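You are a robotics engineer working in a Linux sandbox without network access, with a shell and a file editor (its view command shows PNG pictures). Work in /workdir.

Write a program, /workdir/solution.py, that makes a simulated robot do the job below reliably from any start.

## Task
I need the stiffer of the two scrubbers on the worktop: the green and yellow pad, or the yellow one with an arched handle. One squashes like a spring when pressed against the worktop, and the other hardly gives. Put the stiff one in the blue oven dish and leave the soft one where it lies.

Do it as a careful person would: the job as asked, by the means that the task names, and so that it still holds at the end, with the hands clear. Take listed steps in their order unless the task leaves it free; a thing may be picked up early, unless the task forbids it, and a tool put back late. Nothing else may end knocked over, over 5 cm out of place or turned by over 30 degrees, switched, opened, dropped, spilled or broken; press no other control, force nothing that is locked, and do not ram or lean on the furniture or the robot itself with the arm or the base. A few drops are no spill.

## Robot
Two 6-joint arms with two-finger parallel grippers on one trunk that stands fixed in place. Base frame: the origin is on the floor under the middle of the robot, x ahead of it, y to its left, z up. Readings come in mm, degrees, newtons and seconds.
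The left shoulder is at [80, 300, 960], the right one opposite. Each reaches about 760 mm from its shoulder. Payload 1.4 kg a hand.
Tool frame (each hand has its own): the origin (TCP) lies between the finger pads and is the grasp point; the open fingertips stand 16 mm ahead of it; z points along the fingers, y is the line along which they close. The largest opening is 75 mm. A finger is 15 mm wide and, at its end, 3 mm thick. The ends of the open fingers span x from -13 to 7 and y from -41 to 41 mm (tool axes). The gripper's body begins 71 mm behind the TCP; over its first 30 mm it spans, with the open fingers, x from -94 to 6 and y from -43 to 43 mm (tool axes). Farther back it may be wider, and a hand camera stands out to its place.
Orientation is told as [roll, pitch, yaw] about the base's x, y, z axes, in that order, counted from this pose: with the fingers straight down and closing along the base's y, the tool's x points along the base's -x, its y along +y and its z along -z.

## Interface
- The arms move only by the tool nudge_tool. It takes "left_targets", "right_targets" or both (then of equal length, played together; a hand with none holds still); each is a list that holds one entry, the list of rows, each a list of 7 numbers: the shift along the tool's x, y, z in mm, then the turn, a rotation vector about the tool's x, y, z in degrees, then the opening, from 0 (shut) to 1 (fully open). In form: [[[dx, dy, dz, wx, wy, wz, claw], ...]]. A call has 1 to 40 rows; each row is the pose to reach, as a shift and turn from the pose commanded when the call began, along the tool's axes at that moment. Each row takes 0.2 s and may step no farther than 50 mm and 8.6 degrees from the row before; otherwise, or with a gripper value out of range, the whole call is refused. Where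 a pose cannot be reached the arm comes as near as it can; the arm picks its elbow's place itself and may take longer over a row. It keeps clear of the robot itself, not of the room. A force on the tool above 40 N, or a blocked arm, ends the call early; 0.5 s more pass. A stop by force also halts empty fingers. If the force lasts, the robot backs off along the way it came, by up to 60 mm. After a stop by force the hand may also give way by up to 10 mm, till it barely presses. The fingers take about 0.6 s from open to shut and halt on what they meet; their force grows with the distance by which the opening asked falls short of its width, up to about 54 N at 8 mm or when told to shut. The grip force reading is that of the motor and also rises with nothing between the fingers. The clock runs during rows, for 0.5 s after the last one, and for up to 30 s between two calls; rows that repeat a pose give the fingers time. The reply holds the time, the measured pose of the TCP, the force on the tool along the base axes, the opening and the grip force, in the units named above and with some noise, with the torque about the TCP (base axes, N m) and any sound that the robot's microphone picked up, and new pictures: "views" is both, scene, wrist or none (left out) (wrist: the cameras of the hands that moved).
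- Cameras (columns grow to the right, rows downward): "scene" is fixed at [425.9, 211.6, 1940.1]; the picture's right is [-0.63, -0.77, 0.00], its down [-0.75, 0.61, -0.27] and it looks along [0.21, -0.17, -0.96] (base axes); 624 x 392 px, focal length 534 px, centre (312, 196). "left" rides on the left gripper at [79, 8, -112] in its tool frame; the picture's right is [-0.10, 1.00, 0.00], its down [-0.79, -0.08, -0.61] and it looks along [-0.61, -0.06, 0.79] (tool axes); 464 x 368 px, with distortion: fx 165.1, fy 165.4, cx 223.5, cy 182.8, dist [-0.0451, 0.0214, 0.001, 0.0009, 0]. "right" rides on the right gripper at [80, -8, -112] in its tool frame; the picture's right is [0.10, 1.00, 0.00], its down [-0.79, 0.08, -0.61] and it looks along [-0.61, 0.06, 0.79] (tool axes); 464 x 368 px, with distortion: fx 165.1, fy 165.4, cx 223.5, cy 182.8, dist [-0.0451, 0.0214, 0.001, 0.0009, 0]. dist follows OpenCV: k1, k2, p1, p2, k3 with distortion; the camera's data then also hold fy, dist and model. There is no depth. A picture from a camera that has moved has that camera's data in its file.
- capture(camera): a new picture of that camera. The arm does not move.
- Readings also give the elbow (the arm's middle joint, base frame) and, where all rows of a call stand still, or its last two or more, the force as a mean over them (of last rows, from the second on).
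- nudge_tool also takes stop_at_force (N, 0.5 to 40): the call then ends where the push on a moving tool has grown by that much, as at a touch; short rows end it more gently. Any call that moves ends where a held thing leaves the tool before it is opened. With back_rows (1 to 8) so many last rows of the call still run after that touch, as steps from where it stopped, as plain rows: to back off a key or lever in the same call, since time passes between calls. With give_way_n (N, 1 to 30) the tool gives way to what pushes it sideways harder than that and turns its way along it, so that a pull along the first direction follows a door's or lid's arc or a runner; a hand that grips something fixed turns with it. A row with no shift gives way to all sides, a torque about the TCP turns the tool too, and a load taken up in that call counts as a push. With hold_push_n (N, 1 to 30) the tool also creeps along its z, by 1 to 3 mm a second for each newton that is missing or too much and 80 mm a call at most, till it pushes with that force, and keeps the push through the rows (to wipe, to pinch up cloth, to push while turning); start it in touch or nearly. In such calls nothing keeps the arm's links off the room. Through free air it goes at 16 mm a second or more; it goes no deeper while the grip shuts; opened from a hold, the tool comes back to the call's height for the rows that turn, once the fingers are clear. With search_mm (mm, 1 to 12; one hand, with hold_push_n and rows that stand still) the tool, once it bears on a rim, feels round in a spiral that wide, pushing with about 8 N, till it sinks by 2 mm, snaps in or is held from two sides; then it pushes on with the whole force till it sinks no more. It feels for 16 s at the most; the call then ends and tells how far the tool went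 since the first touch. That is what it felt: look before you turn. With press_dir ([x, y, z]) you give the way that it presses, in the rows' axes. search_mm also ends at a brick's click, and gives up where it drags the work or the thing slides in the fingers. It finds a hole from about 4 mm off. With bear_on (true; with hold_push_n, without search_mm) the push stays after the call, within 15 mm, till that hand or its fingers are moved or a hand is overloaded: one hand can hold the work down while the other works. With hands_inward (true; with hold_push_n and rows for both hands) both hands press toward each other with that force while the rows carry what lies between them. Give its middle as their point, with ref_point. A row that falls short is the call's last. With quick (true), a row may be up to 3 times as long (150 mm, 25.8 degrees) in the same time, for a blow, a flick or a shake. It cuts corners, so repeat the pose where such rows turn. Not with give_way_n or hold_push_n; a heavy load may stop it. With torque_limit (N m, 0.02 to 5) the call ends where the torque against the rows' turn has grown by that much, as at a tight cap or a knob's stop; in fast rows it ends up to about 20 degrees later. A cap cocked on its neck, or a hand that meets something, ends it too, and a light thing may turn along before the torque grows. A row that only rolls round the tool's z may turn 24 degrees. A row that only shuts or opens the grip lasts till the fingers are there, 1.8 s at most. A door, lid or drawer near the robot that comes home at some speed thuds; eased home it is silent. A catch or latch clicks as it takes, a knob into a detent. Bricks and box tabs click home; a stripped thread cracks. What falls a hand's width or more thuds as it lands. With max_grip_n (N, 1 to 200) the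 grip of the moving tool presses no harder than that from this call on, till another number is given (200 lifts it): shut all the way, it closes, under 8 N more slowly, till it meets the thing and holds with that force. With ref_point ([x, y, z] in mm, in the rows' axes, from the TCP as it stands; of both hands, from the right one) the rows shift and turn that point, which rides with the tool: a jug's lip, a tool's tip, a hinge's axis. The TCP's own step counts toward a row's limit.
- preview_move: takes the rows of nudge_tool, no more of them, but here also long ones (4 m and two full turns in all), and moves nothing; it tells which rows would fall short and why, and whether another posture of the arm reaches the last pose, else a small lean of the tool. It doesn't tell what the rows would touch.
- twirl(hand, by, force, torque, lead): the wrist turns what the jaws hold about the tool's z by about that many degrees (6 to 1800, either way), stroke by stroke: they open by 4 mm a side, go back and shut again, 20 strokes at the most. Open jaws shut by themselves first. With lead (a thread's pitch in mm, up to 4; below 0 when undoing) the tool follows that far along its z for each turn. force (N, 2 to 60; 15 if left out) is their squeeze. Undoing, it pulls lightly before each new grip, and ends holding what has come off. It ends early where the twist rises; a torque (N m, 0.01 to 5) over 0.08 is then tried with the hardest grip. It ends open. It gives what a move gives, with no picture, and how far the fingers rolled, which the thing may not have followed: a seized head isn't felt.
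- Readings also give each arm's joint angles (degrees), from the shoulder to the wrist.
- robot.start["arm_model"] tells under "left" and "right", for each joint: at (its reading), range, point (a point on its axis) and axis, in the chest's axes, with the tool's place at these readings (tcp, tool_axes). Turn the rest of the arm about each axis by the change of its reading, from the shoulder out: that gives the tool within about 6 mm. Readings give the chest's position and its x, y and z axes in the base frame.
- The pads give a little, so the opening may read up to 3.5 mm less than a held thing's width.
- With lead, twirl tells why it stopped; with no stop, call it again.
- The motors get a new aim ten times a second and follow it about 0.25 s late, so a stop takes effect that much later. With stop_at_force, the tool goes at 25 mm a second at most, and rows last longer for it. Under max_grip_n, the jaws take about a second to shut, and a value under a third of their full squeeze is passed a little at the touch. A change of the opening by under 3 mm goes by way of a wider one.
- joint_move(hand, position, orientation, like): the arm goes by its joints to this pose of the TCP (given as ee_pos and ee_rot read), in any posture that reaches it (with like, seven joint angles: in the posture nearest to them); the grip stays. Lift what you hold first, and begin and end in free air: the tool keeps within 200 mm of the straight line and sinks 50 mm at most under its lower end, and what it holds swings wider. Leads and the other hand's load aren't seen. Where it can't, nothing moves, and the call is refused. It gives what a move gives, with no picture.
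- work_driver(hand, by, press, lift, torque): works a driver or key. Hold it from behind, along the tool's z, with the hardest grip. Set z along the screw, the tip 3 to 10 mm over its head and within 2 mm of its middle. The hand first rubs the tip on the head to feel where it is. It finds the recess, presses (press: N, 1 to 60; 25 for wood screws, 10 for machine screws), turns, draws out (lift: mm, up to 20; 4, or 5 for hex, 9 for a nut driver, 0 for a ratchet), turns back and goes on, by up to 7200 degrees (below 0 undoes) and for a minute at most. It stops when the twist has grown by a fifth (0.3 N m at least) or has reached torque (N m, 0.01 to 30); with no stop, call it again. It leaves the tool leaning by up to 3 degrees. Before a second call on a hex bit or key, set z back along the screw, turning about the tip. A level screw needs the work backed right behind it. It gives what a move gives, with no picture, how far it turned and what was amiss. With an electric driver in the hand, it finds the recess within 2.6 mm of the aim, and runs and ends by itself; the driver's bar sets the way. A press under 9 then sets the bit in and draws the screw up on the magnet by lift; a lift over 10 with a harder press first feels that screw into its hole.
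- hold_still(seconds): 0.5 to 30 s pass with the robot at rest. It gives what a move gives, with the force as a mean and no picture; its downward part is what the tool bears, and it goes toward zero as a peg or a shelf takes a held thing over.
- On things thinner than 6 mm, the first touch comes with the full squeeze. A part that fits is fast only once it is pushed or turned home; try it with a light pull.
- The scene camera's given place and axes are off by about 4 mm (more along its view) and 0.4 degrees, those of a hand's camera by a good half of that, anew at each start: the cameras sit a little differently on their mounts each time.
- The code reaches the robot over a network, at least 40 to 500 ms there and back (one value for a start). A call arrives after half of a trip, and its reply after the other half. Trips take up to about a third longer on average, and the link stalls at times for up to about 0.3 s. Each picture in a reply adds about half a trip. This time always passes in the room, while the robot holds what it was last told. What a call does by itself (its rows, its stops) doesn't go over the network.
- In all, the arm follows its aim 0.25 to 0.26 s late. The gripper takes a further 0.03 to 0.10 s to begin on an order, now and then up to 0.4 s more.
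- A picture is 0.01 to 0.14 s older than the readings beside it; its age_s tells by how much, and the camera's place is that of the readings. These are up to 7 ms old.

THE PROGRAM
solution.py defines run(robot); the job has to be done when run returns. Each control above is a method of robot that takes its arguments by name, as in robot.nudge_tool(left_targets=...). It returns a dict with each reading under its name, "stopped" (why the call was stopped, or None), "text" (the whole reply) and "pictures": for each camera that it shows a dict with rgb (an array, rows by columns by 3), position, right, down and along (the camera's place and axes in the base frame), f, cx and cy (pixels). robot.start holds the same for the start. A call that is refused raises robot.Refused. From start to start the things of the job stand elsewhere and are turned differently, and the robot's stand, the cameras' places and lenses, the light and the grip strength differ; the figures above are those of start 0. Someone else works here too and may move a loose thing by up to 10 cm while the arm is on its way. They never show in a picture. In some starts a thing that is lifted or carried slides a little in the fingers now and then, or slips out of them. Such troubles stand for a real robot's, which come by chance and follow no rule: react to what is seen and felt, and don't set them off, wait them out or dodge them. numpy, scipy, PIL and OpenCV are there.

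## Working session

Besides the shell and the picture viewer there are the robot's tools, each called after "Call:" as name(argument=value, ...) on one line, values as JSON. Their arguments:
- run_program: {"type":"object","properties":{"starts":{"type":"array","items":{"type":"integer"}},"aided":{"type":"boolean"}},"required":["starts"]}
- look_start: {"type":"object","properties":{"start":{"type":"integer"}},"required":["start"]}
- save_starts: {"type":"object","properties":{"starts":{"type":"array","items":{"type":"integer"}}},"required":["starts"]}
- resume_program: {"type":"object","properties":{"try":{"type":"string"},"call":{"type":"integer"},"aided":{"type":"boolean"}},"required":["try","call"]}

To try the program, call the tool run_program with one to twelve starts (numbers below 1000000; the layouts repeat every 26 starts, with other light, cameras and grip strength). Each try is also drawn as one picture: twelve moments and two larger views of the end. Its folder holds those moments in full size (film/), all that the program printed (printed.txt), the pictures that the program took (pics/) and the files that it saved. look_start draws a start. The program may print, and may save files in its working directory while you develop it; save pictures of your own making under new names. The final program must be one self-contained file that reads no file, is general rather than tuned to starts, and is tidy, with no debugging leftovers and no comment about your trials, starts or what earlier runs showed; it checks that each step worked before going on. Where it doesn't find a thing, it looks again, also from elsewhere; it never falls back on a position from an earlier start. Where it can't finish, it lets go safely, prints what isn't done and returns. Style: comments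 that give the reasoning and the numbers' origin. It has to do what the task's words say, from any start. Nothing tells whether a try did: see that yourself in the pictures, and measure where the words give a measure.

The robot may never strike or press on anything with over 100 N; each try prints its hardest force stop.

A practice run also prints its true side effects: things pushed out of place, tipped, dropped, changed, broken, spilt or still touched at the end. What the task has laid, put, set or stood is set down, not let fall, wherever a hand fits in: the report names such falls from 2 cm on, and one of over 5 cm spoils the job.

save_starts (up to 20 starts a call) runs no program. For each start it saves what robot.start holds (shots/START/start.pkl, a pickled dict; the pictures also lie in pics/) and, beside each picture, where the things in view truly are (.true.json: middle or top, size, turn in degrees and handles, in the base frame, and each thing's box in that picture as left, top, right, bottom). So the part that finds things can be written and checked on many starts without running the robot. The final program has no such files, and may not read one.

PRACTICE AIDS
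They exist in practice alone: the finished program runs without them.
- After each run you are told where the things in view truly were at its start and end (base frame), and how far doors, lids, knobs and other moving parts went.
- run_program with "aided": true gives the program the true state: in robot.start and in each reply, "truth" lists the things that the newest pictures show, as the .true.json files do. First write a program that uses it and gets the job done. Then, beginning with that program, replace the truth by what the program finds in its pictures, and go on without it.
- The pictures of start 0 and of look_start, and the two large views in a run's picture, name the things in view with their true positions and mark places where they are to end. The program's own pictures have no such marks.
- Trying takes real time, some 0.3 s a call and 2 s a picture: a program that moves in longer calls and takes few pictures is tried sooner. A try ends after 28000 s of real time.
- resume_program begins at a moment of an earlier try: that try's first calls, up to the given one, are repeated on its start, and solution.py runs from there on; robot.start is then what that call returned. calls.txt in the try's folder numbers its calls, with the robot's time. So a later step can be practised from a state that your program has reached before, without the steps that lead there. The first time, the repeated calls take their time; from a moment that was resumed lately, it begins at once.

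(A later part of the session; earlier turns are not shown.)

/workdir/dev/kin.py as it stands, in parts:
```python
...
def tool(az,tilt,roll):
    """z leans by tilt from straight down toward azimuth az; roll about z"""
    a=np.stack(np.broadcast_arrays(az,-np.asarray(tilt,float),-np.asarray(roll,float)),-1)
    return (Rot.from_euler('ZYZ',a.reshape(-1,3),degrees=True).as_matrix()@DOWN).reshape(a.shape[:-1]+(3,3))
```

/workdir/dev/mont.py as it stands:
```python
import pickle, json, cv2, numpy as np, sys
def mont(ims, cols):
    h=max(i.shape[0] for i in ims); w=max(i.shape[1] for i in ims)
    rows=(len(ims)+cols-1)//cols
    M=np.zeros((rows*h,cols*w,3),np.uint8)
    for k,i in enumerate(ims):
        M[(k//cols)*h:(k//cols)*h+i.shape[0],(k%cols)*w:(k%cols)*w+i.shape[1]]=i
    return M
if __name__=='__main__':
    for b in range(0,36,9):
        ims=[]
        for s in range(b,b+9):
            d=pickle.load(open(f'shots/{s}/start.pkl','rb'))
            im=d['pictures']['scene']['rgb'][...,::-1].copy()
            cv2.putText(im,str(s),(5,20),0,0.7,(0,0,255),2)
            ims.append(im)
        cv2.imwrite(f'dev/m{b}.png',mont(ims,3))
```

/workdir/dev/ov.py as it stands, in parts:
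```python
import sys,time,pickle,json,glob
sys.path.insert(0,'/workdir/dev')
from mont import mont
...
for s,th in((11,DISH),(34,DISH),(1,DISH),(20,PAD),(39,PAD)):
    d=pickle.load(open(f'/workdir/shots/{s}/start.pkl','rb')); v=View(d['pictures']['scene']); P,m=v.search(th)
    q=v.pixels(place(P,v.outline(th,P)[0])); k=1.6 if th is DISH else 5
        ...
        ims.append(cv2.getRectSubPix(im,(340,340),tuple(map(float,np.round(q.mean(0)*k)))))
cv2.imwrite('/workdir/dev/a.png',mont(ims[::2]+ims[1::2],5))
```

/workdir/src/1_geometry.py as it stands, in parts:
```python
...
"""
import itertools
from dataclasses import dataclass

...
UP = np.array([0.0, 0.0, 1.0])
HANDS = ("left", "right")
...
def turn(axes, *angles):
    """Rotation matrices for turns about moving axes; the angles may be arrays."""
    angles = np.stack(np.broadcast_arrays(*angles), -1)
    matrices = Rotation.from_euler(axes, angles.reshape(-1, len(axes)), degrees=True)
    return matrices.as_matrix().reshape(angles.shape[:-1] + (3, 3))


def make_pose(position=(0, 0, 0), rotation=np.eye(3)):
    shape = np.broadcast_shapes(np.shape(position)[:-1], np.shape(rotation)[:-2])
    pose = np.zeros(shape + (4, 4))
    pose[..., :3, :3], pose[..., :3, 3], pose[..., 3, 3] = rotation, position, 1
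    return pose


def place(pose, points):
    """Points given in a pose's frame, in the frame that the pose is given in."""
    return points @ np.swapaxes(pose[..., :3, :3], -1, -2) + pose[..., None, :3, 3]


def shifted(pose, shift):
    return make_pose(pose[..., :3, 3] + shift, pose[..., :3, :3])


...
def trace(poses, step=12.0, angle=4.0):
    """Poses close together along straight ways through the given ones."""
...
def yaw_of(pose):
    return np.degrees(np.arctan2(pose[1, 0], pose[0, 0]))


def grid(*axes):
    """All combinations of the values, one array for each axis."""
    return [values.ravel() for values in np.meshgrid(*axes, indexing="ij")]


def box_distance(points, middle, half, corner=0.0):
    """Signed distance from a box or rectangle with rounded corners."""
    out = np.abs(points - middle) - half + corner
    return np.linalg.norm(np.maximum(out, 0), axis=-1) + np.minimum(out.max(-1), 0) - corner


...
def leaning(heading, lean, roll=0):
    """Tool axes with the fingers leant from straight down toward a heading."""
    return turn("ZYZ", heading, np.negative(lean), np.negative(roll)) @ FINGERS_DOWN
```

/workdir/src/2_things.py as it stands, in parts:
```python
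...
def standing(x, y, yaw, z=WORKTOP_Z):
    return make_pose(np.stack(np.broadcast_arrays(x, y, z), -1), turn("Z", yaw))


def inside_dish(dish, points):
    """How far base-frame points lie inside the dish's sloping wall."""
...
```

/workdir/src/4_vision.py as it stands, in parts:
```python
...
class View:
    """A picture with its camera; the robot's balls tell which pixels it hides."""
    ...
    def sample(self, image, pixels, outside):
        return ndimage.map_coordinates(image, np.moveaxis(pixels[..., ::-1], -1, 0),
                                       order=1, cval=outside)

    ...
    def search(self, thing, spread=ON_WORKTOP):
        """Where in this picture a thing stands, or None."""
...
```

```bash
cd /workdir; cat > src/3_kinematics.py <<'E'
# ---------------------------------------------------------------- the arm's build
# Lengths and ranges are those of robot.start["arm_model"]. The six angles are the
# swing about the upright, the upper arm's lean, the elbow's bend, and the wrist's
# pitch, side bend and roll; the last four are zero where the arm runs straight.

ARM_BASE = {"left": np.array([60.0, 300.0, 960.0]), "right": np.array([60.0, -300.0, 960.0])}
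SHOULDER_OFFSET, UPPER_ARM, FOREARM, WRIST_LINK = 20.0, 264.0, 252.2, 74.0
WRIST = np.array([-44.3, 0.0, -166.3])  # where the last two axes cross, in the tool frame
JOINT_LOW = np.array([-120, -88, 0, -74, -88, -118])
JOINT_HIGH = np.array([120, 118, 161, 101, 88, 118])
JOINT_SPRING = np.array([80, 80, 80, 10, 10, 10]) * 1000.0  # N mm/rad, from force against lag
FULL_OPENING = 75.0


def joints_for(hand, pose):
    """Joint angles for tool poses, elbow up; out of reach the elbow's bend is zero."""
    x, z = pose[..., :3, 0], pose[..., :3, 2]
    wrist = pose[..., :3, 3] + pose[..., :3, :3] @ WRIST - ARM_BASE[hand]
    swing = np.arctan2(wrist[..., 1], wrist[..., 0])
    out = np.stack([np.cos(swing), np.sin(swing), 0 * swing], -1)
    lean = np.arctan2((z * out).sum(-1), -z[..., 2])
    side = np.arcsin(np.clip(np.cross(out, z)[..., 2], -1, 1))
    unrolled = -np.cos(lean)[..., None] * out - np.sin(lean)[..., None] * UP
    roll = np.arctan2((np.cross(unrolled, x) * z).sum(-1), (unrolled * x).sum(-1))
    ahead = np.hypot(wrist[..., 0], wrist[..., 1]) - SHOULDER_OFFSET - WRIST_LINK * np.sin(lean)
    above = wrist[..., 2] + WRIST_LINK * np.cos(lean)
    bend = np.arccos(np.clip((ahead ** 2 + above ** 2 - UPPER_ARM ** 2 - FOREARM ** 2)
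                             / (2 * UPPER_ARM * FOREARM), -1, 1))
    upper = np.arctan2(ahead, above) - np.arctan2(FOREARM * np.sin(bend),
                                                  UPPER_ARM + FOREARM * np.cos(bend))
    return np.degrees(np.stack([swing, upper, bend, np.pi - lean - upper - bend, side, roll], -1))


def chain(hand, joints):
    """Shoulder, elbow, pitch joint and wrist for joint angles, and the tool's pose."""
    swing, upper, bend, pitch, side, roll = np.moveaxis(joints, -1, 0)
    points = [ARM_BASE[hand] + SHOULDER_OFFSET * turn("Z", swing)[..., 0]]
    slopes = (upper, upper + bend, upper + bend + pitch)
    for length, slope in zip((UPPER_ARM, FOREARM, WRIST_LINK), slopes):
        points.append(points[-1] + length * turn("ZY", swing, slope)[..., 2])
    axes = turn("ZY", swing, slopes[2]) @ turn("XZ", -side, roll)
    return points, make_pose(points[-1] - axes @ WRIST, axes)


def pose_for(hand, joints):
    return chain(hand, joints)[1]


def slack(joints):
    """Degrees left before the first joint ends or the elbow is straight."""
    return np.minimum((joints - JOINT_LOW) / [1, 1, 2.5, 1, 1, 1], JOINT_HIGH - joints).min(-1)


def joint_give(hand, joints, force):
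    """How far the joints' springs must be wound for the TCP to push with a force."""
    steps = pose_for(hand, joints + np.degrees(1e-4) * np.eye(6))[:, :3, 3]
    levers = (steps - pose_for(hand, joints)[:3, 3]) / 1e-4
    return np.degrees(levers @ force / JOINT_SPRING)


# Balls (x, z, radius) that fill one wedge-shaped finger, and (x, y, z, radius) for the
# base plate, the motors and the camera on its stalk, which hangs low when the tool leans.
FINGER_BALLS = np.array([[3, 12, 4], [-9, 12, 4], [2, 0, 5], [-13, 0, 5], [1, -12, 6],
                         [-18, -12, 6], [-1, -26, 8], [-27, -26, 8], [-3, -43, 11],
                         [-40, -43, 11], [-8, -64, 16], [-48, -64, 16], [-84, -70, 14]], float)
HAND_BALLS = np.array([[x, y, -88, 19] for x in (-10, -44, -78) for y in (-27, 0, 27)]
                      + [[-44, 0, -125, 34], [-85, 0, -114, 18], [-44, 0, -172, 45],
                         [15, 0, -133, 9], [50, 0, -133, 10], [92, 0, -128, 22]], float)


def hand_balls(pose, opening):
    x, z, radius = FINGER_BALLS.T
    balls = np.vstack([np.c_[x, side * (opening / 2 + radius - 1), z, radius] for side in (1, -1)]
                      + [HAND_BALLS])
    middles = place(pose, balls[:, :3])
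    return np.concatenate([middles, np.broadcast_to(balls[:, 3:], middles[..., :1].shape)], -1)


def arm_balls(hand, pose, opening):
    """Balls (x, y, z, radius) round the hand and the forearm at tool poses."""
    _, elbow, pitch_joint, _ = chain(hand, joints_for(hand, pose))[0]
    middles = np.stack([pitch_joint + share * (elbow - pitch_joint)
                        for share in np.linspace(0, 1, 6)], -2)
    # The forearm is cranked, so its balls are wider than its 60 mm tube.
    forearm = np.concatenate([middles, np.full(middles[..., :1].shape, 48.0)], -1)
    return np.concatenate([hand_balls(pose, opening), forearm], -2)


E
cat > src/5_room.py <<'E'
# ---------------------------------------------------------------- the room

CELL = 5.0
MAP_X, MAP_Y = np.arange(280, 1000, CELL), np.arange(-700, 700, CELL)  # all the arms can reach
CLUTTER_HEIGHT = 110.0  # one picture gives no heights: take everything as tall as the jars


class Room:
    """The worktop's front edge, the job's things and the clutter round them."""

    def __init__(self, view, poses):
        self.poses = dict(poses)
        self.cells = np.stack(np.meshgrid(MAP_X, MAP_Y, WORKTOP_Z, indexing="ij"), -1)[:, :, 0]
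        pixels = view.pixels(self.cells)
        grey = cv2.GaussianBlur(view.rgb.mean(-1), (0, 0), 0.8) + 5
        ours = np.zeros(view.shape, np.uint8)
        for thing, pose in poses.items():
            outside = view.pixels(place(pose, np.vstack([thing.hull] + thing.pieces)))
            cv2.fillConvexPoly(ours, cv2.convexHull(np.round(outside).astype(np.int32)), 1)
        ours = ndimage.binary_dilation(ours, iterations=6)  # with their bristles and shadows
        known = view.sample((ours | view.hidden).astype(float), pixels, 1) < 0.5
        self.edge = self.find_edge(view.sample(grey, pixels, 0), known)

        # Shadows change by under 4 % a pixel; things have sharper edges, or a colour.
        sharp = np.hypot(*np.gradient(np.log(grey))) > 0.04
        coloured = np.ptp(view.rgb, axis=-1) > 0.25 * grey
        busy = (view.sample((sharp | coloured).astype(float), pixels, 0) > 0.3) & known
        busy &= self.from_edge(self.cells) > 20
        labels, _ = ndimage.label(busy)
        busy &= (np.bincount(labels.ravel()) > 8)[labels]  # specks are grain
        busy = ndimage.binary_fill_holes(ndimage.binary_closing(busy, iterations=2) | busy)
        # A cord may ring free worktop, and clutter may ring our things: leave those out.
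        busy &= known
        self.clutter = np.minimum(ndimage.distance_transform_edt(~busy) * CELL, 300)
        self.seen = view.sample(view.hidden.astype(float), pixels, 1) < 0.5

    def find_edge(self, grey, known):
        """The line x = a + b y at which the bright worktop ends toward the robot."""
        nearest = min(pose[0, 3] for pose in self.poses.values())
        bright = np.percentile(grey[known & (self.cells[..., 0] > nearest)], 30)
        votes = np.where(known, np.clip(grey / bright, 0.6, 0.95) - 0.8, 0)
        rows, columns = np.indices(votes.shape)
        best = (-np.inf, None)
        for slope in np.arange(-0.2, 0.201, 0.01):
            sheared = ndimage.map_coordinates(votes, [rows + slope * MAP_Y / CELL, columns], order=1)
            step = ndimage.correlate1d(sheared.sum(1), [-1, -1, -2, -2, 0, 2, 2, 1, 1])
            step[MAP_X > nearest + 20] = -np.inf
            best = max(best, (step.max(), (MAP_X[step.argmax()], slope)))
        return best[1]

    def from_edge(self, points):
        return points[..., 0] - self.edge[0] - self.edge[1] * points[..., 1]

    def look_up(self, table, points):
        where = [(points[..., 0] - MAP_X[0]) / CELL, (points[..., 1] - MAP_Y[0]) / CELL]
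        return ndimage.map_coordinates(table.astype(float), where, order=1, mode="nearest")

    def from_thing(self, thing, points):
        """Distance from one of the job's things; for the dish, from its wall and handles."""
        local = place(np.linalg.inv(self.poses[thing]), points)
        distances = [box_distance(local, middle, np.array(half)) for middle, half in thing.boxes]
        if thing is DISH:
            wall = np.abs(inside_dish(self.poses[DISH], points) + 3) - 3
            over = local[..., 2] - DISH_HEIGHT
            distances.append(np.where(over > 0, np.hypot(np.maximum(wall, 0), over), wall))
        return np.min(distances, axis=0)

    def from_obstacles(self, points, without=()):
        """Distance from the clutter and the job's things."""
        over = np.maximum(points[..., 2] - WORKTOP_Z - CLUTTER_HEIGHT, 0)
        return np.min([np.hypot(self.look_up(self.clutter, points), over)]
                      + [self.from_thing(thing, points) for thing in self.poses
                         if thing not in without], axis=0)

    def from_worktop(self, points):
        return np.hypot(np.maximum(-self.from_edge(points), 0),
                        np.maximum(points[..., 2] - WORKTOP_Z, 0))

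    def clearance(self, hand, poses, opening, target=None):
        """The gap between an arm and the room at each tool pose.

        The fingertips may come near the target and the worktop, as they must.
        """
        balls = arm_balls(hand, poses, opening)
        points, radius = balls[..., :3], balls[..., 3]
        gaps = self.from_worktop(points)
        if target is not None:
            gaps = np.minimum(gaps, self.from_thing(target, points))
            gaps = np.where(radius < 12, np.inf, gaps)
        return (np.minimum(gaps, self.from_obstacles(points, [target])) - radius).min(-1)


E
cat > dev/tr.py <<'E'
import sys,time,pickle,json,glob
sys.path.insert(0,'/workdir/dev')
from mont import mont
exec(''.join(open(f).read() for f in sorted(glob.glob('/workdir/src/[1-5]*.py'))))
np.set_printoptions(precision=1,suppress=True,linewidth=200)
def reading(d,h): return make_pose(d[h+'_ee_pos'],Rotation.from_euler('xyz',d[h+'_ee_rot'],degrees=True).as_matrix()@FINGERS_DOWN)
ims=[];rooms={}
for s in range(40):
    d=pickle.load(open(f'/workdir/shots/{s}/start.pkl','rb'))
    P=reading(d,'left'); assert np.abs(pose_for('left',joints_for('left',P))-P).max()<1e-6
    v=View(d['pictures']['scene'],np.vstack([arm_balls(h,reading(d,h),75) for h in HANDS]))
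    poses={t:v.search(t)[0] for t in(BRUSH,PAD,DISH)}
    r=Room(v,poses); print(s,np.round(r.edge[0]),round(r.edge[1],2),end='; ')
    rooms[s]=dict(r.__dict__,poses={t.name:p for t,p in poses.items()})
    px=v.pixels(r.cells).astype(np.float32)
    im=cv2.remap(v.rgb[...,::-1].clip(0,255).astype(np.uint8),px[...,0],px[...,1],1)
    im[r.clutter==0,2]=255; im[abs(r.from_edge(r.cells))<2.6]=(0,255,0); im[~r.seen]//=2
    im=cv2.resize(im[::-1,::-1],None,fx=1.3,fy=1.3); cv2.putText(im,str(s),(2,15),0,.5,(0,255,255)); ims.append(im)
cv2.imwrite('/workdir/dev/a.png',mont(ims[:30],5)); pickle.dump(rooms,open('/workdir/dev/rooms.pkl','wb'))
E
time python3 dev/tr.py
```

```text
0 580.0 0.0; 1 530.0 0.0; 2 525.0 0.0; 3 520.0 0.0; 4 530.0 0.0; 5 485.0 0.01; 6 475.0 0.0; 7 475.0 0.0; 8 525.0 0.0; 9 520.0 -0.01; 10 530.0 0.0; 11 525.0 0.0; 12 535.0 0.0; 13 475.0 -0.01; 14 535.0 0.0; 15 530.0 0.0; 16 480.0 -0.01; 17 575.0 0.0; 18 535.0 0.0; 19 475.0 0.0; 20 530.0 0.0; 21 335.0 0.0; 22 530.0 0.0; 23 525.0 0.0; 24 535.0 0.0; 25 485.0 0.0; 26 580.0 0.0; 27 535.0 0.0; 28 535.0 0.01; 29 535.0 0.0; 30 535.0 0.01; 31 475.0 0.0; 32 480.0 0.0; 33 480.0 0.0; 34 520.0 0.0; 35 535.0 0.0; 36 525.0 0.0; 37 525.0 0.0; 38 530.0 0.0; 39 485.0 0.0; 
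real	0m40.747s
user	0m41.227s
sys	0m0.740s
```

View /workdir/dev/a.png

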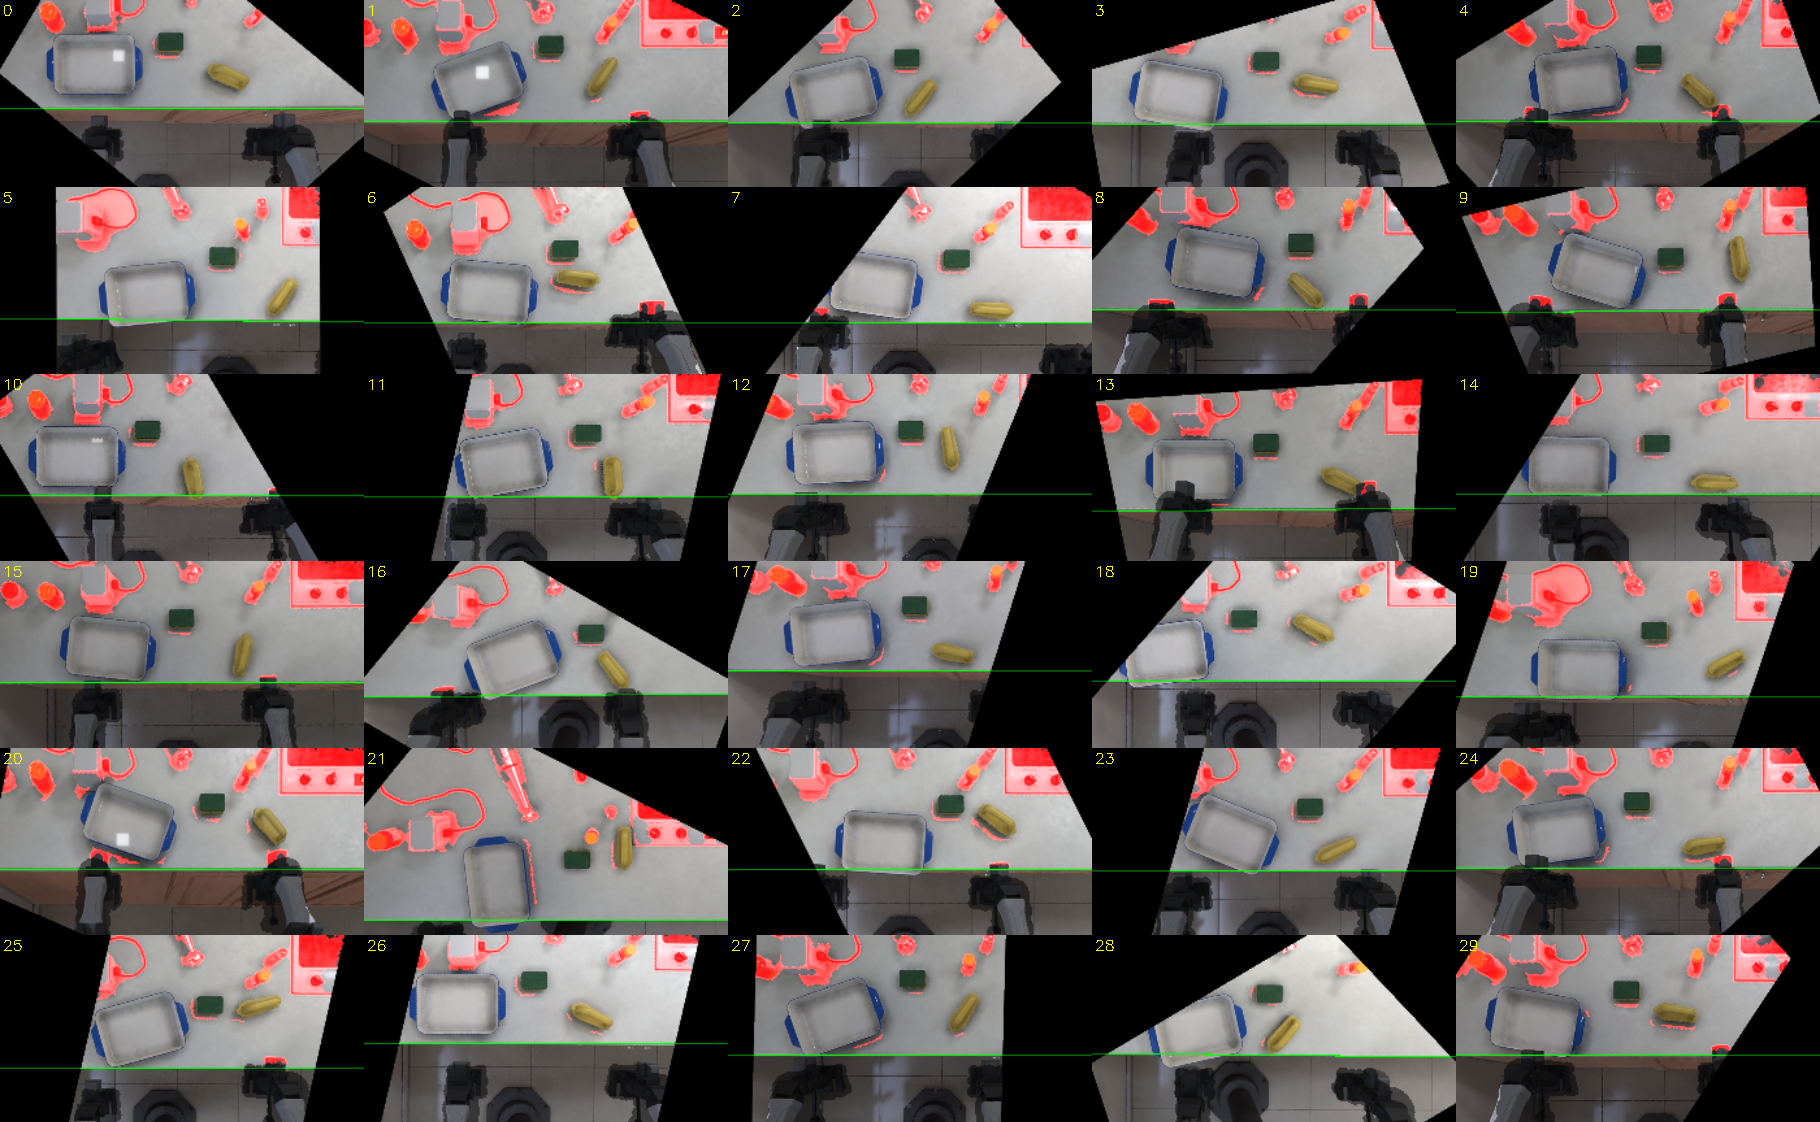

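```bash
cd /workdir; python3 - <<'E'
p='src/5_room.py'; s=open(p).read()
a=s.index("        # Shadows change by under"); b=s.index("        self.clutter =")
s=s[:a]+'''        # Shadows are smooth slopes; things have sharp edges, or a colour.
        shade = np.log(grey)
        sharp = np.hypot(*np.gradient(shade - cv2.medianBlur(shade, 5))) > 0.012
        sharp &= np.hypot(*np.gradient(shade)) > 0.04
        sharp |= np.hypot(*np.gradient(shade)) > 0.1
        coloured = np.ptp(view.rgb, axis=-1) > 0.3 * grey
        busy = (view.sample((sharp | coloured).astype(float), pixels, 0) > 0.3) & known
        busy &= self.from_edge(self.cells) > 20
        busy |= ndimage.binary_closing(busy, iterations=2)
        labels, _ = ndimage.label(busy)
        busy &= (np.bincount(labels.ravel()) > 16)[labels]  # under 20 x 20 mm it is grain
        busy = ndimage.binary_fill_holes(busy) & known
'''+s[b:]
open(p,'w').write(s)
p='src/3_kinematics.py'; s=open(p).read()
a=s.index("    _, elbow, pitch_joint, _ ="); 
s=s[:a]+'''    joints = joints_for(hand, pose)
    _, elbow, pitch_joint, wrist = chain(hand, joints)[0]
    # The side bend's motor stands 60 mm out from the wrist, on its upper side.
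    upward = -turn("ZY", joints[..., 0], joints[..., 1:4].sum(-1))[..., 0]
    middles = np.stack([pitch_joint + share * (elbow - pitch_joint)
                        for share in np.linspace(0, 1, 6)] + [wrist + 60 * upward], -2)
    # The forearm is cranked, so its balls are wider than its 60 mm tube.
    links = np.concatenate([middles, np.full(middles[..., :1].shape, 48.0)], -1)
    return np.concatenate([hand_balls(pose, opening), links], -2)


'''
open(p,'w').write(s)
E
cat > src/6_plans.py <<'E'
# ---------------------------------------------------------------- planning
# Most of the worktop lies beyond the reach of fingers that point straight down, so
# every grip and resting place is chosen from many by a cost: about 1 for each
# thing that makes it less sure, and infinite where it cannot be done.

LEAST_SLACK = 7.0   # degrees that a planned pose leaves for corrections
LEAST_GAP = 10.0    # the hand's place is uncertain by about this much
STAND_OFF = 60.0    # from here the hand looks before it closes in; the fingertips are clear
RELAY_COST = 2.0    # of setting down and gripping anew


@dataclass
class Holds:
    """Ways to hold a thing: tool poses in its frame, with their costs."""
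    poses: np.ndarray
    costs: np.ndarray
    widths: tuple   # openings that the gripper may read with a good hold
    twists: tuple   # turns that the closing jaws may give the thing
    release: float  # opening at which the thing is free


def holds_for(thing):
    if thing is BRUSH:
        # The fingers close across the handle's straight part and lean along it. Leant
        # across it by over 20 degrees, they would roll its oval section and hook the loop.
        along, end, lean, cant = grid([-40, -24, -8, 6, 18], [0, 180], [0, 15, 27, 37, 45, 52, 58],
                                      [-20, -10, 0, 10, 20])
        costs = ((along + 8) / 40) ** 2 + (cant / 20) ** 2 + 0.5 * (lean / 50) ** 4
        height, widths, twists, release = 73, (20, 36), (0, -14, 14, -27, 27), 58
    else:
        # The pad fits the jaws only across its width; the tips stay over the worktop.
        along, end, lean, cant = grid([-20, 0, 20], [0, 180], [0, 15, 27, 37, 45], [-10, 0, 10])
        costs = (along / 30) ** 2 + (cant / 10) ** 2 + (lean / 50) ** 2
        height, widths, twists, release = 26, (15, 68), (0,), FULL_OPENING
    points = np.stack(np.broadcast_arrays(along, 0, height), -1)
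    return Holds(make_pose(points, turn("X", cant) @ leaning(end, lean)), costs, widths, twists, release)


def shortfall(value, wanted, least):
    """A cost that grows from 0 at the wanted value to 2 at the least one allowed."""
    return np.where(value < least, np.inf, 2 * (np.maximum(wanted - value, 0) / (wanted - least)) ** 2)


def outward(hand, pose):
    way = (pose[..., :3, 3] - ARM_BASE[hand]) * [1, 1, 0]
    return way / np.linalg.norm(way, axis=-1, keepdims=True)


def tool_costs(room, hand, tools, opening, lift, costs=0.0, without=None):
    """The cost of taking each tool pose and of rising from it by lift."""
    raised = shifted(tools, lift * (UP - 0.3 * outward(hand, tools)))
    costs = costs + shortfall(slack(joints_for(hand, tools)), 18, LEAST_SLACK)
    costs += shortfall(slack(joints_for(hand, raised)), 12, LEAST_SLACK - 2)
    able = np.isfinite(costs)
    if able.any():
        costs[able] += shortfall(room.clearance(hand, tools[able], opening, without), 28, LEAST_GAP)
    return costs


def dish_rests(room, thing):
    """Resting poses on the dish's floor, and their costs."""
    dish = room.poses[DISH]
    rests = dish @ standing(*grid(np.arange(-60, 61, 20), np.arange(-36, 37, 12),
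                                  np.arange(0, 360, 12)), z=DISH_FLOOR_HEIGHT)
    costs = shortfall(inside_dish(dish, place(rests, thing.hull)).min(-1), 32, 12)
    return rests[np.isfinite(costs)], costs[np.isfinite(costs)]


def relay_rests(room, thing):
    """Resting poses on free worktop between the arms, and their costs."""
    rests = standing(*grid(np.arange(400, 701, 20), np.arange(-160, 161, 20), np.arange(0, 360, 15)))
    points = place(rests, thing.hull)
    costs = (shortfall(room.from_obstacles(points, [thing]).min(-1), 40, 15)
             + shortfall(room.from_edge(points).min(-1), 30, 0)
             + shortfall(room.from_edge(rests[:, :3, 3]), 80, 50))
    costs[room.look_up(room.seen, points).min(-1) < 0.5] = np.inf
    return rests[np.isfinite(costs)], costs[np.isfinite(costs)]


def approach(room, hand, tool, pose, opening, target):
    """The pose from which the tool closes in on a thing at pose, or None.

    It comes down in the plane of the jaws, slanting along the thing as far as its reach asks.
    """
    jaws, along = tool[:3, 1], pose[:3, 0]
    upright = UP - jaws * jaws[2]
    back = -along * np.sign(along @ outward(hand, tool))
    for slant in np.radians([10, 28, 42]):
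        start = shifted(tool, STAND_OFF * (upright + np.tan(slant) * back))
        way = trace([start, tool])
        if (slack(joints_for(hand, way)).min() >= LEAST_SLACK - 1
                and room.clearance(hand, way, opening, target).min() >= LEAST_GAP - 2):
            return start
    return None


def carry_way(room, hand, thing, hold, start, rest):
    """Tool poses over the start and over the rest between which a held thing clears all.

    It is carried as low as it can be, and over the worktop, in case it slips.
    """
    ends = room.from_obstacles(place(np.array([start, rest]), thing.hull), [thing]).min(-1)
    heights = ((30, 30), (30, 80), (55, 55), (55, 80), (85, 80), (135, 80), (135, 130))
    for (first, last), draw_in, draw_out in itertools.product(heights, (0, 0.3, 0.6), (0, 0.3)):
        way = [start, shifted(start, first * (UP - draw_in * outward(hand, start))),
               shifted(rest, last * (UP - draw_out * outward(hand, rest))), rest]
        poses = trace(way)
        if slack(joints_for(hand, poses @ hold)).min() < LEAST_SLACK - 3:
            continue
        gaps = room.from_obstacles(place(poses, thing.hull), [thing]).min(-1)
        # Near its two ends the way may be as narrow as they are.
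        to_ends = np.linalg.norm(poses[:, None, :3, 3] - [start[:3, 3], rest[:3, 3]], axis=-1)
        wanted = np.minimum((ends - 4 + 0.1 * to_ends).min(-1), 17)
        if ((gaps >= wanted).all()
                and room.from_edge(poses[:, :3, 3]).min() >= min(40, room.from_edge(start[:3, 3]) - 1)
                and room.without(thing).clearance(hand, poses @ hold, 30).min() >= 0):
            return way[1] @ hold, way[2] @ hold
    return None


@dataclass
class Transfer:
    """One hand's move of a thing."""
    hand: str
    grip: np.ndarray       # the tool's pose round the thing
    stand_off: np.ndarray  # where it closes in from
    hold: np.ndarray       # the tool in the thing's frame once the jaws are shut
    rest: np.ndarray       # where the thing is set down
    final: bool            # whether that is in the dish


def transfers(room, thing):
    """Feasible next moves of a thing toward the dish, the surest first."""
    holds, pose, others = holds_for(thing), room.poses[thing], room.without(thing)

    def resting(hand, rests, usable, opening, lift):
        costs = np.full((len(rests), len(usable)), np.inf)
        costs[:, usable] = tool_costs(others, hand, rests[:, None] @ holds.poses[usable], opening, lift)
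        return costs

    pivots = make_pose(holds.poses[:, :3, 3] * [1, 1, 0])[:, None]
    twists = make_pose(rotation=turn("Z", holds.twists))
    starts = pose @ pivots @ twists @ np.linalg.inv(pivots)  # by hold and twist
    in_dish, dish_costs = dish_rests(room, thing)
    on_top, top_costs = relay_rests(room, thing)
    every = np.ones(len(holds.costs), bool)
    picks, into_dish = {}, {}
    onward = 12 + np.abs(on_top[:, 1, 3]) / 100  # failing all else, bring it toward the middle
    for hand in HANDS:
        picks[hand] = tool_costs(room, hand, starts @ holds.poses[:, None], FULL_OPENING, 30,
                                 holds.costs[:, None] + (np.array(holds.twists) / 22) ** 2, thing)
        into_dish[hand] = dish_costs[:, None] + resting(hand, in_dish, every, holds.release, 80)
        ending = holds.costs + into_dish[hand].min(0)
        regrips = resting(hand, on_top, np.isfinite(ending), FULL_OPENING, 55)
        onward = np.minimum(onward, (regrips + ending).min(1))

    options = []
    for hand in HANDS:
        usable = np.isfinite(picks[hand].min(1))
        relays = resting(hand, on_top, usable, holds.release, 30)
        relays += (top_costs + onward + RELAY_COST)[:, None]
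        for rests, costs, final in ((in_dish, into_dish[hand], True), (on_top, relays, False)):
            costs = costs + picks[hand].min(1)
            for flat in np.argsort(costs, axis=None)[:150]:
                rest, index = np.unravel_index(flat, costs.shape)
                if np.isfinite(costs[rest, index]):
                    options.append((costs[rest, index], hand, index, rests[rest], final))
    for cost, hand, index, rest, final in sorted(options, key=lambda option: option[0]):
        hold, start = holds.poses[index], starts[index, picks[hand][index].argmin()]
        stand_off = approach(room, hand, start @ hold, pose, FULL_OPENING, thing)
        if (stand_off is not None and carry_way(room, hand, thing, hold, start, rest)
                and approach(others, hand, rest @ hold, rest, holds.release, None) is not None):
            plan = Transfer(hand, start @ hold, stand_off, hold, rest, final)
            plan.cost = cost #DEV
            yield plan


FINGERTIP = np.array([0.0, 0.0, 17.0])  # of the shut fingers, in the tool frame


def pad_touches(room):
    """Hands with poses at which their shut fingertips touch the pad's top, the surest first."""
    along, across, aside, lean, roll = grid([-22, 0, 22], [-12, 0, 12], [-24, -12, 0, 12, 24],
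                                            np.arange(20, 63, 6), [-105, -90, -60, 0, 60, 90, 105])
    spots = place(room.poses[PAD], np.stack(np.broadcast_arrays(along, across, 32), -1))
    options = []
    for hand in HANDS:
        way = outward(hand, room.poses[PAD])
        axes = leaning(np.degrees(np.arctan2(way[1], way[0])) + aside, lean, roll)
        tools = make_pose(spots - axes @ FINGERTIP, axes)
        costs = (along / 30) ** 2 + (across / 12) ** 2 + (lean / 50) ** 2 + (roll / 150) ** 2
        costs += shortfall(slack(joints_for(hand, tools)), 18, LEAST_SLACK)
        # The hand has to stay clear when the pad squashes, by up to 20 of its 32 mm.
        costs = tool_costs(room, hand, shifted(tools, -20 * UP), 0, 70, costs, PAD)
        options += [(costs[k], hand, tools[k]) for k in np.argsort(costs)[:5] if np.isfinite(costs[k])]
    return [option[1:] for option in sorted(options, key=lambda option: option[0])]


def free_way(room, hand, start, goal, opening):
    """Tool poses that take an empty hand over everything from start to goal, or None.

    The joints move evenly, which keeps each pose in reach; the shoulder lifts the arm on the way.
    """
    first, last = joints_for(hand, start), joints_for(hand, goal)
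    wanted = min(25, room.clearance(hand, np.array([start, goal]), opening).min() - 3)
    lift = np.eye(6)[1]
    for rise, fall in sorted(itertools.product((0, 7, 14, 24), repeat=2), key=sum):
        corners = [first, first - rise * lift, last - fall * lift, last]
        joints = np.vstack([np.linspace(a, b, int(np.abs(b - a).max() / 1.5) + 2)
                            for a, b in zip(corners, corners[1:])])
        poses = pose_for(hand, joints)
        if room.clearance(hand, poses, opening).min() >= wanted:
            return poses
    return None


E
python3 - <<'E'
p='/workdir/src/5_room.py'; s=open(p).read()
s=s.replace('''    def from_edge(self, points):''','''    def without(self, thing):
        """The room once a thing has been taken away."""
        room = copy.copy(self)
        room.poses = {other: pose for other, pose in self.poses.items() if other is not thing}
        return room

    def from_edge(self, points):''')
a=s.index("    def clearance(")
s=s[:a]+'''    def clearance(self, hand, poses, opening, target=None):
        """The gap between an arm and the room at each tool pose.

        The slim ends of the fingers may come near the target and the worktop, as they must.
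        """
        balls = arm_balls(hand, poses, opening)
        points, radius = balls[..., :3], balls[..., 3]
        gaps = self.from_worktop(points)
        if target is not None:
            gaps = np.minimum(gaps, self.from_thing(target, points) + LEAST_GAP)
        gaps = np.where(radius < 9, np.inf, gaps)
        return (np.minimum(gaps, self.from_obstacles(points, [target])) - radius).min(-1)


'''
open(p,'w').write(s)
p='/workdir/src/1_geometry.py'; s=open(p).read()
s=s.replace("import itertools\n","import copy\nimport itertools\n")
open(p,'w').write(s)
E
cat > dev/tp.py <<'E'
import sys,time,pickle,json,glob
exec(''.join(open(f).read() for f in sorted(glob.glob('/workdir/src/[1-6]*.py'))))
np.set_printoptions(precision=0,suppress=True,linewidth=200)
rooms=pickle.load(open('/workdir/dev/rooms.pkl','rb'))
def load(s):
    r=Room.__new__(Room); r.__dict__.update(rooms[s]); r.poses={t:rooms[s]['poses'][t.name] for t in(BRUSH,PAD,DISH)}; return r
def desc(r,p):
    z=p.hold[:3,2]; lean=np.degrees(np.arcsin(z[0])); cant=np.degrees(np.arctan2(z[1],-z[2])); tw=(yaw_of(p.grip@np.linalg.inv(p.hold))-yaw_of(r.poses[BRUSH])+180)%360-180
    return f"{p.hand[0]} c{p.cost:.1f} s{p.hold[0,3]:.0f} t{lean:.0f} b{cant:.0f} w{tw:.0f}>"+(f"dish{np.r_[(np.linalg.inv(r.poses[DISH])@p.rest)[:2,3],yaw_of(np.linalg.inv(r.poses[DISH])@p.rest)]}" if p.final else f"{np.r_[p.rest[:2,3],yaw_of(p.rest)]}")
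def chainplan(r):
    out=[]
    for k in range(4):
        p=next(transfers(r,BRUSH),None)
        if p is None: out.append('NONE'); break
        out.append(desc(r,p))
        if p.final: break
        r.poses[BRUSH]=p.rest
    return out
if __name__=='__main__':
  for s in map(int,sys.argv[1:]):
    r=load(s); t0=time.time()
    pt=pad_touches(r)
    print(s,'pad',(pt[0][0][0],round(np.degrees(np.arccos(-pt[0][1][2,2])))) if pt else '-',*chainplan(r),f'{time.time()-t0:.0f}s',sep=' | ')
E
python3 dev/tr.py >/dev/null; (python3 dev/tp.py $(seq 0 12) > dev/o1.txt & python3 dev/tp.py $(seq 13 25) >dev/o2.txt; wait); cat dev/o1.txt dev/o2.txt
```

```text
0 | pad | - | r c9.7 s-40 t58 b0 w-27>[680. -20.   0.] | l c3.6 s-40 t58 b-20 w0>dish[-20.   0. -48.] | 1s
1 | pad | - | r c5.7 s18 t-58 b-10 w0>[640.   0. 180.] | l c1.9 s18 t-58 b10 w0>dish[40. 12. 36.] | 2s
2 | pad | - | l c1.6 s18 t-52 b0 w0>dish[40. 12. 36.] | 1s
3 | pad | ('l', 62) | r c6.5 s-24 t58 b-20 w-14>[620.  80.  30.] | l c1.4 s-24 t45 b-10 w-14>dish[-20.   0. -36.] | 3s
4 | pad | - | r c6.0 s18 t-58 b-10 w0>[620. -60. 150.] | l c1.7 s18 t-58 b0 w0>dish[40. 12. 36.] | 2s
5 | pad | ('r', 50) | r c1.5 s18 t-52 b10 w0>dish[-40.  12. 144.] | 1s
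6 | pad | - | r c5.4 s6 t-58 b10 w-14>[580. -40. 165.] | l c1.2 s18 t-52 b0 w0>dish[40. 12. 36.] | 4s
7 | pad | ('r', 50) | r c3.1 s18 t-58 b20 w-14>dish[-40.  12. 144.] | 1s
8 | pad | ('r', 56) | r c6.3 s6 t-52 b-10 w0>[620. -60. 165.] | l c3.0 s18 t-58 b10 w0>dish[-60.   0. 120.] | 2s
9 | pad | ('r', 50) | r c5.3 s18 t-58 b-20 w-14>dish[-60.  12. 132.] | 1s
10 | pad | ('l', 56) | l c1.8 s-24 t52 b-10 w-14>dish[-40.   0. -48.] | 2s
11 | pad | ('r', 56) | r c6.1 s-8 t-45 b-20 w0>[ 600. -100.  135.] | l c2.0 s18 t-58 b0 w0>dish[40. 12. 36.] | 2s
12 | pad | - | r c6.9 s18 t-58 b-10 w-0>[620. -60. 150.] | l c2.4 s18 t-58 b0 w0>dish[40. 12. 48.] | 2s
13 | pad | ('l', 56) | r c3.9 s-8 t52 b0 w0>[580. -60. -15.] | l c1.2 s-24 t52 b0 w0>dish[  40.   -0. -132.] | 5s
14 | pad | ('r', 56) | r c7.1 s6 t-58 b-20 w14>[ 640.   20. -165.] | l c2.4 s18 t-52 b20 w0>dish[-40.  12. 144.] | 2s
15 | pad | ('r', 62) | r c5.2 s-24 t52 b10 w0>[640. -60. -15.] | l c2.0 s-40 t58 b-10 w0>dish[-20.   0. -36.] | 3s
16 | pad | - | r c3.5 s18 t-58 b20 w0>dish[-40.  12. 132.] | 1s
17 | pad | - | r c9.3 s-40 t58 b-10 w-14>[660. -20.   0.] | l c3.1 s-40 t58 b10 w-14>dish[  40.    0. -132.] | 1s
18 | pad | ('l', 62) | r c10.6 s18 t-58 b20 w-27>[ 620.   60. -150.] | l c2.1 s6 t-45 b20 w-14>dish[-40.  12. 144.] | 3s
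19 | pad | ('r', 56) | r c2.8 s18 t-58 b10 w14>dish[-40.  12. 144.] | 2s
20 | pad | ('r', 62) | r c5.8 s-24 t58 b-10 w0>[640. -40.   0.] | l c2.3 s-40 t58 b-10 w0>dish[-40.   0. -48.] | 2s
21 | pad | ('r', 32) | r c4.6 s18 t-37 b0 w-27>[460. -20. 180.] | l c0.2 s-8 t-37 b0 w0>dish[-20.  12. 156.] | 21s
22 | pad | ('r', 62) | r c3.2 s18 t-58 b20 w-14>dish[-40.  12. 144.] | 1s
23 | pad | ('r', 62) | r c6.8 s-8 t-45 b-20 w0>[ 600. -100.  135.] | l c2.6 s18 t-58 b10 w14>dish[-40.  12. 144.] | 2s
24 | pad | - | r c6.4 s-8 t-52 b-20 w14>[620. -60. 150.] | l c1.7 s18 t-58 b0 w0>dish[40. 12. 36.] | 2s
25 | pad | ('r', 56) | NONE | 1s
```

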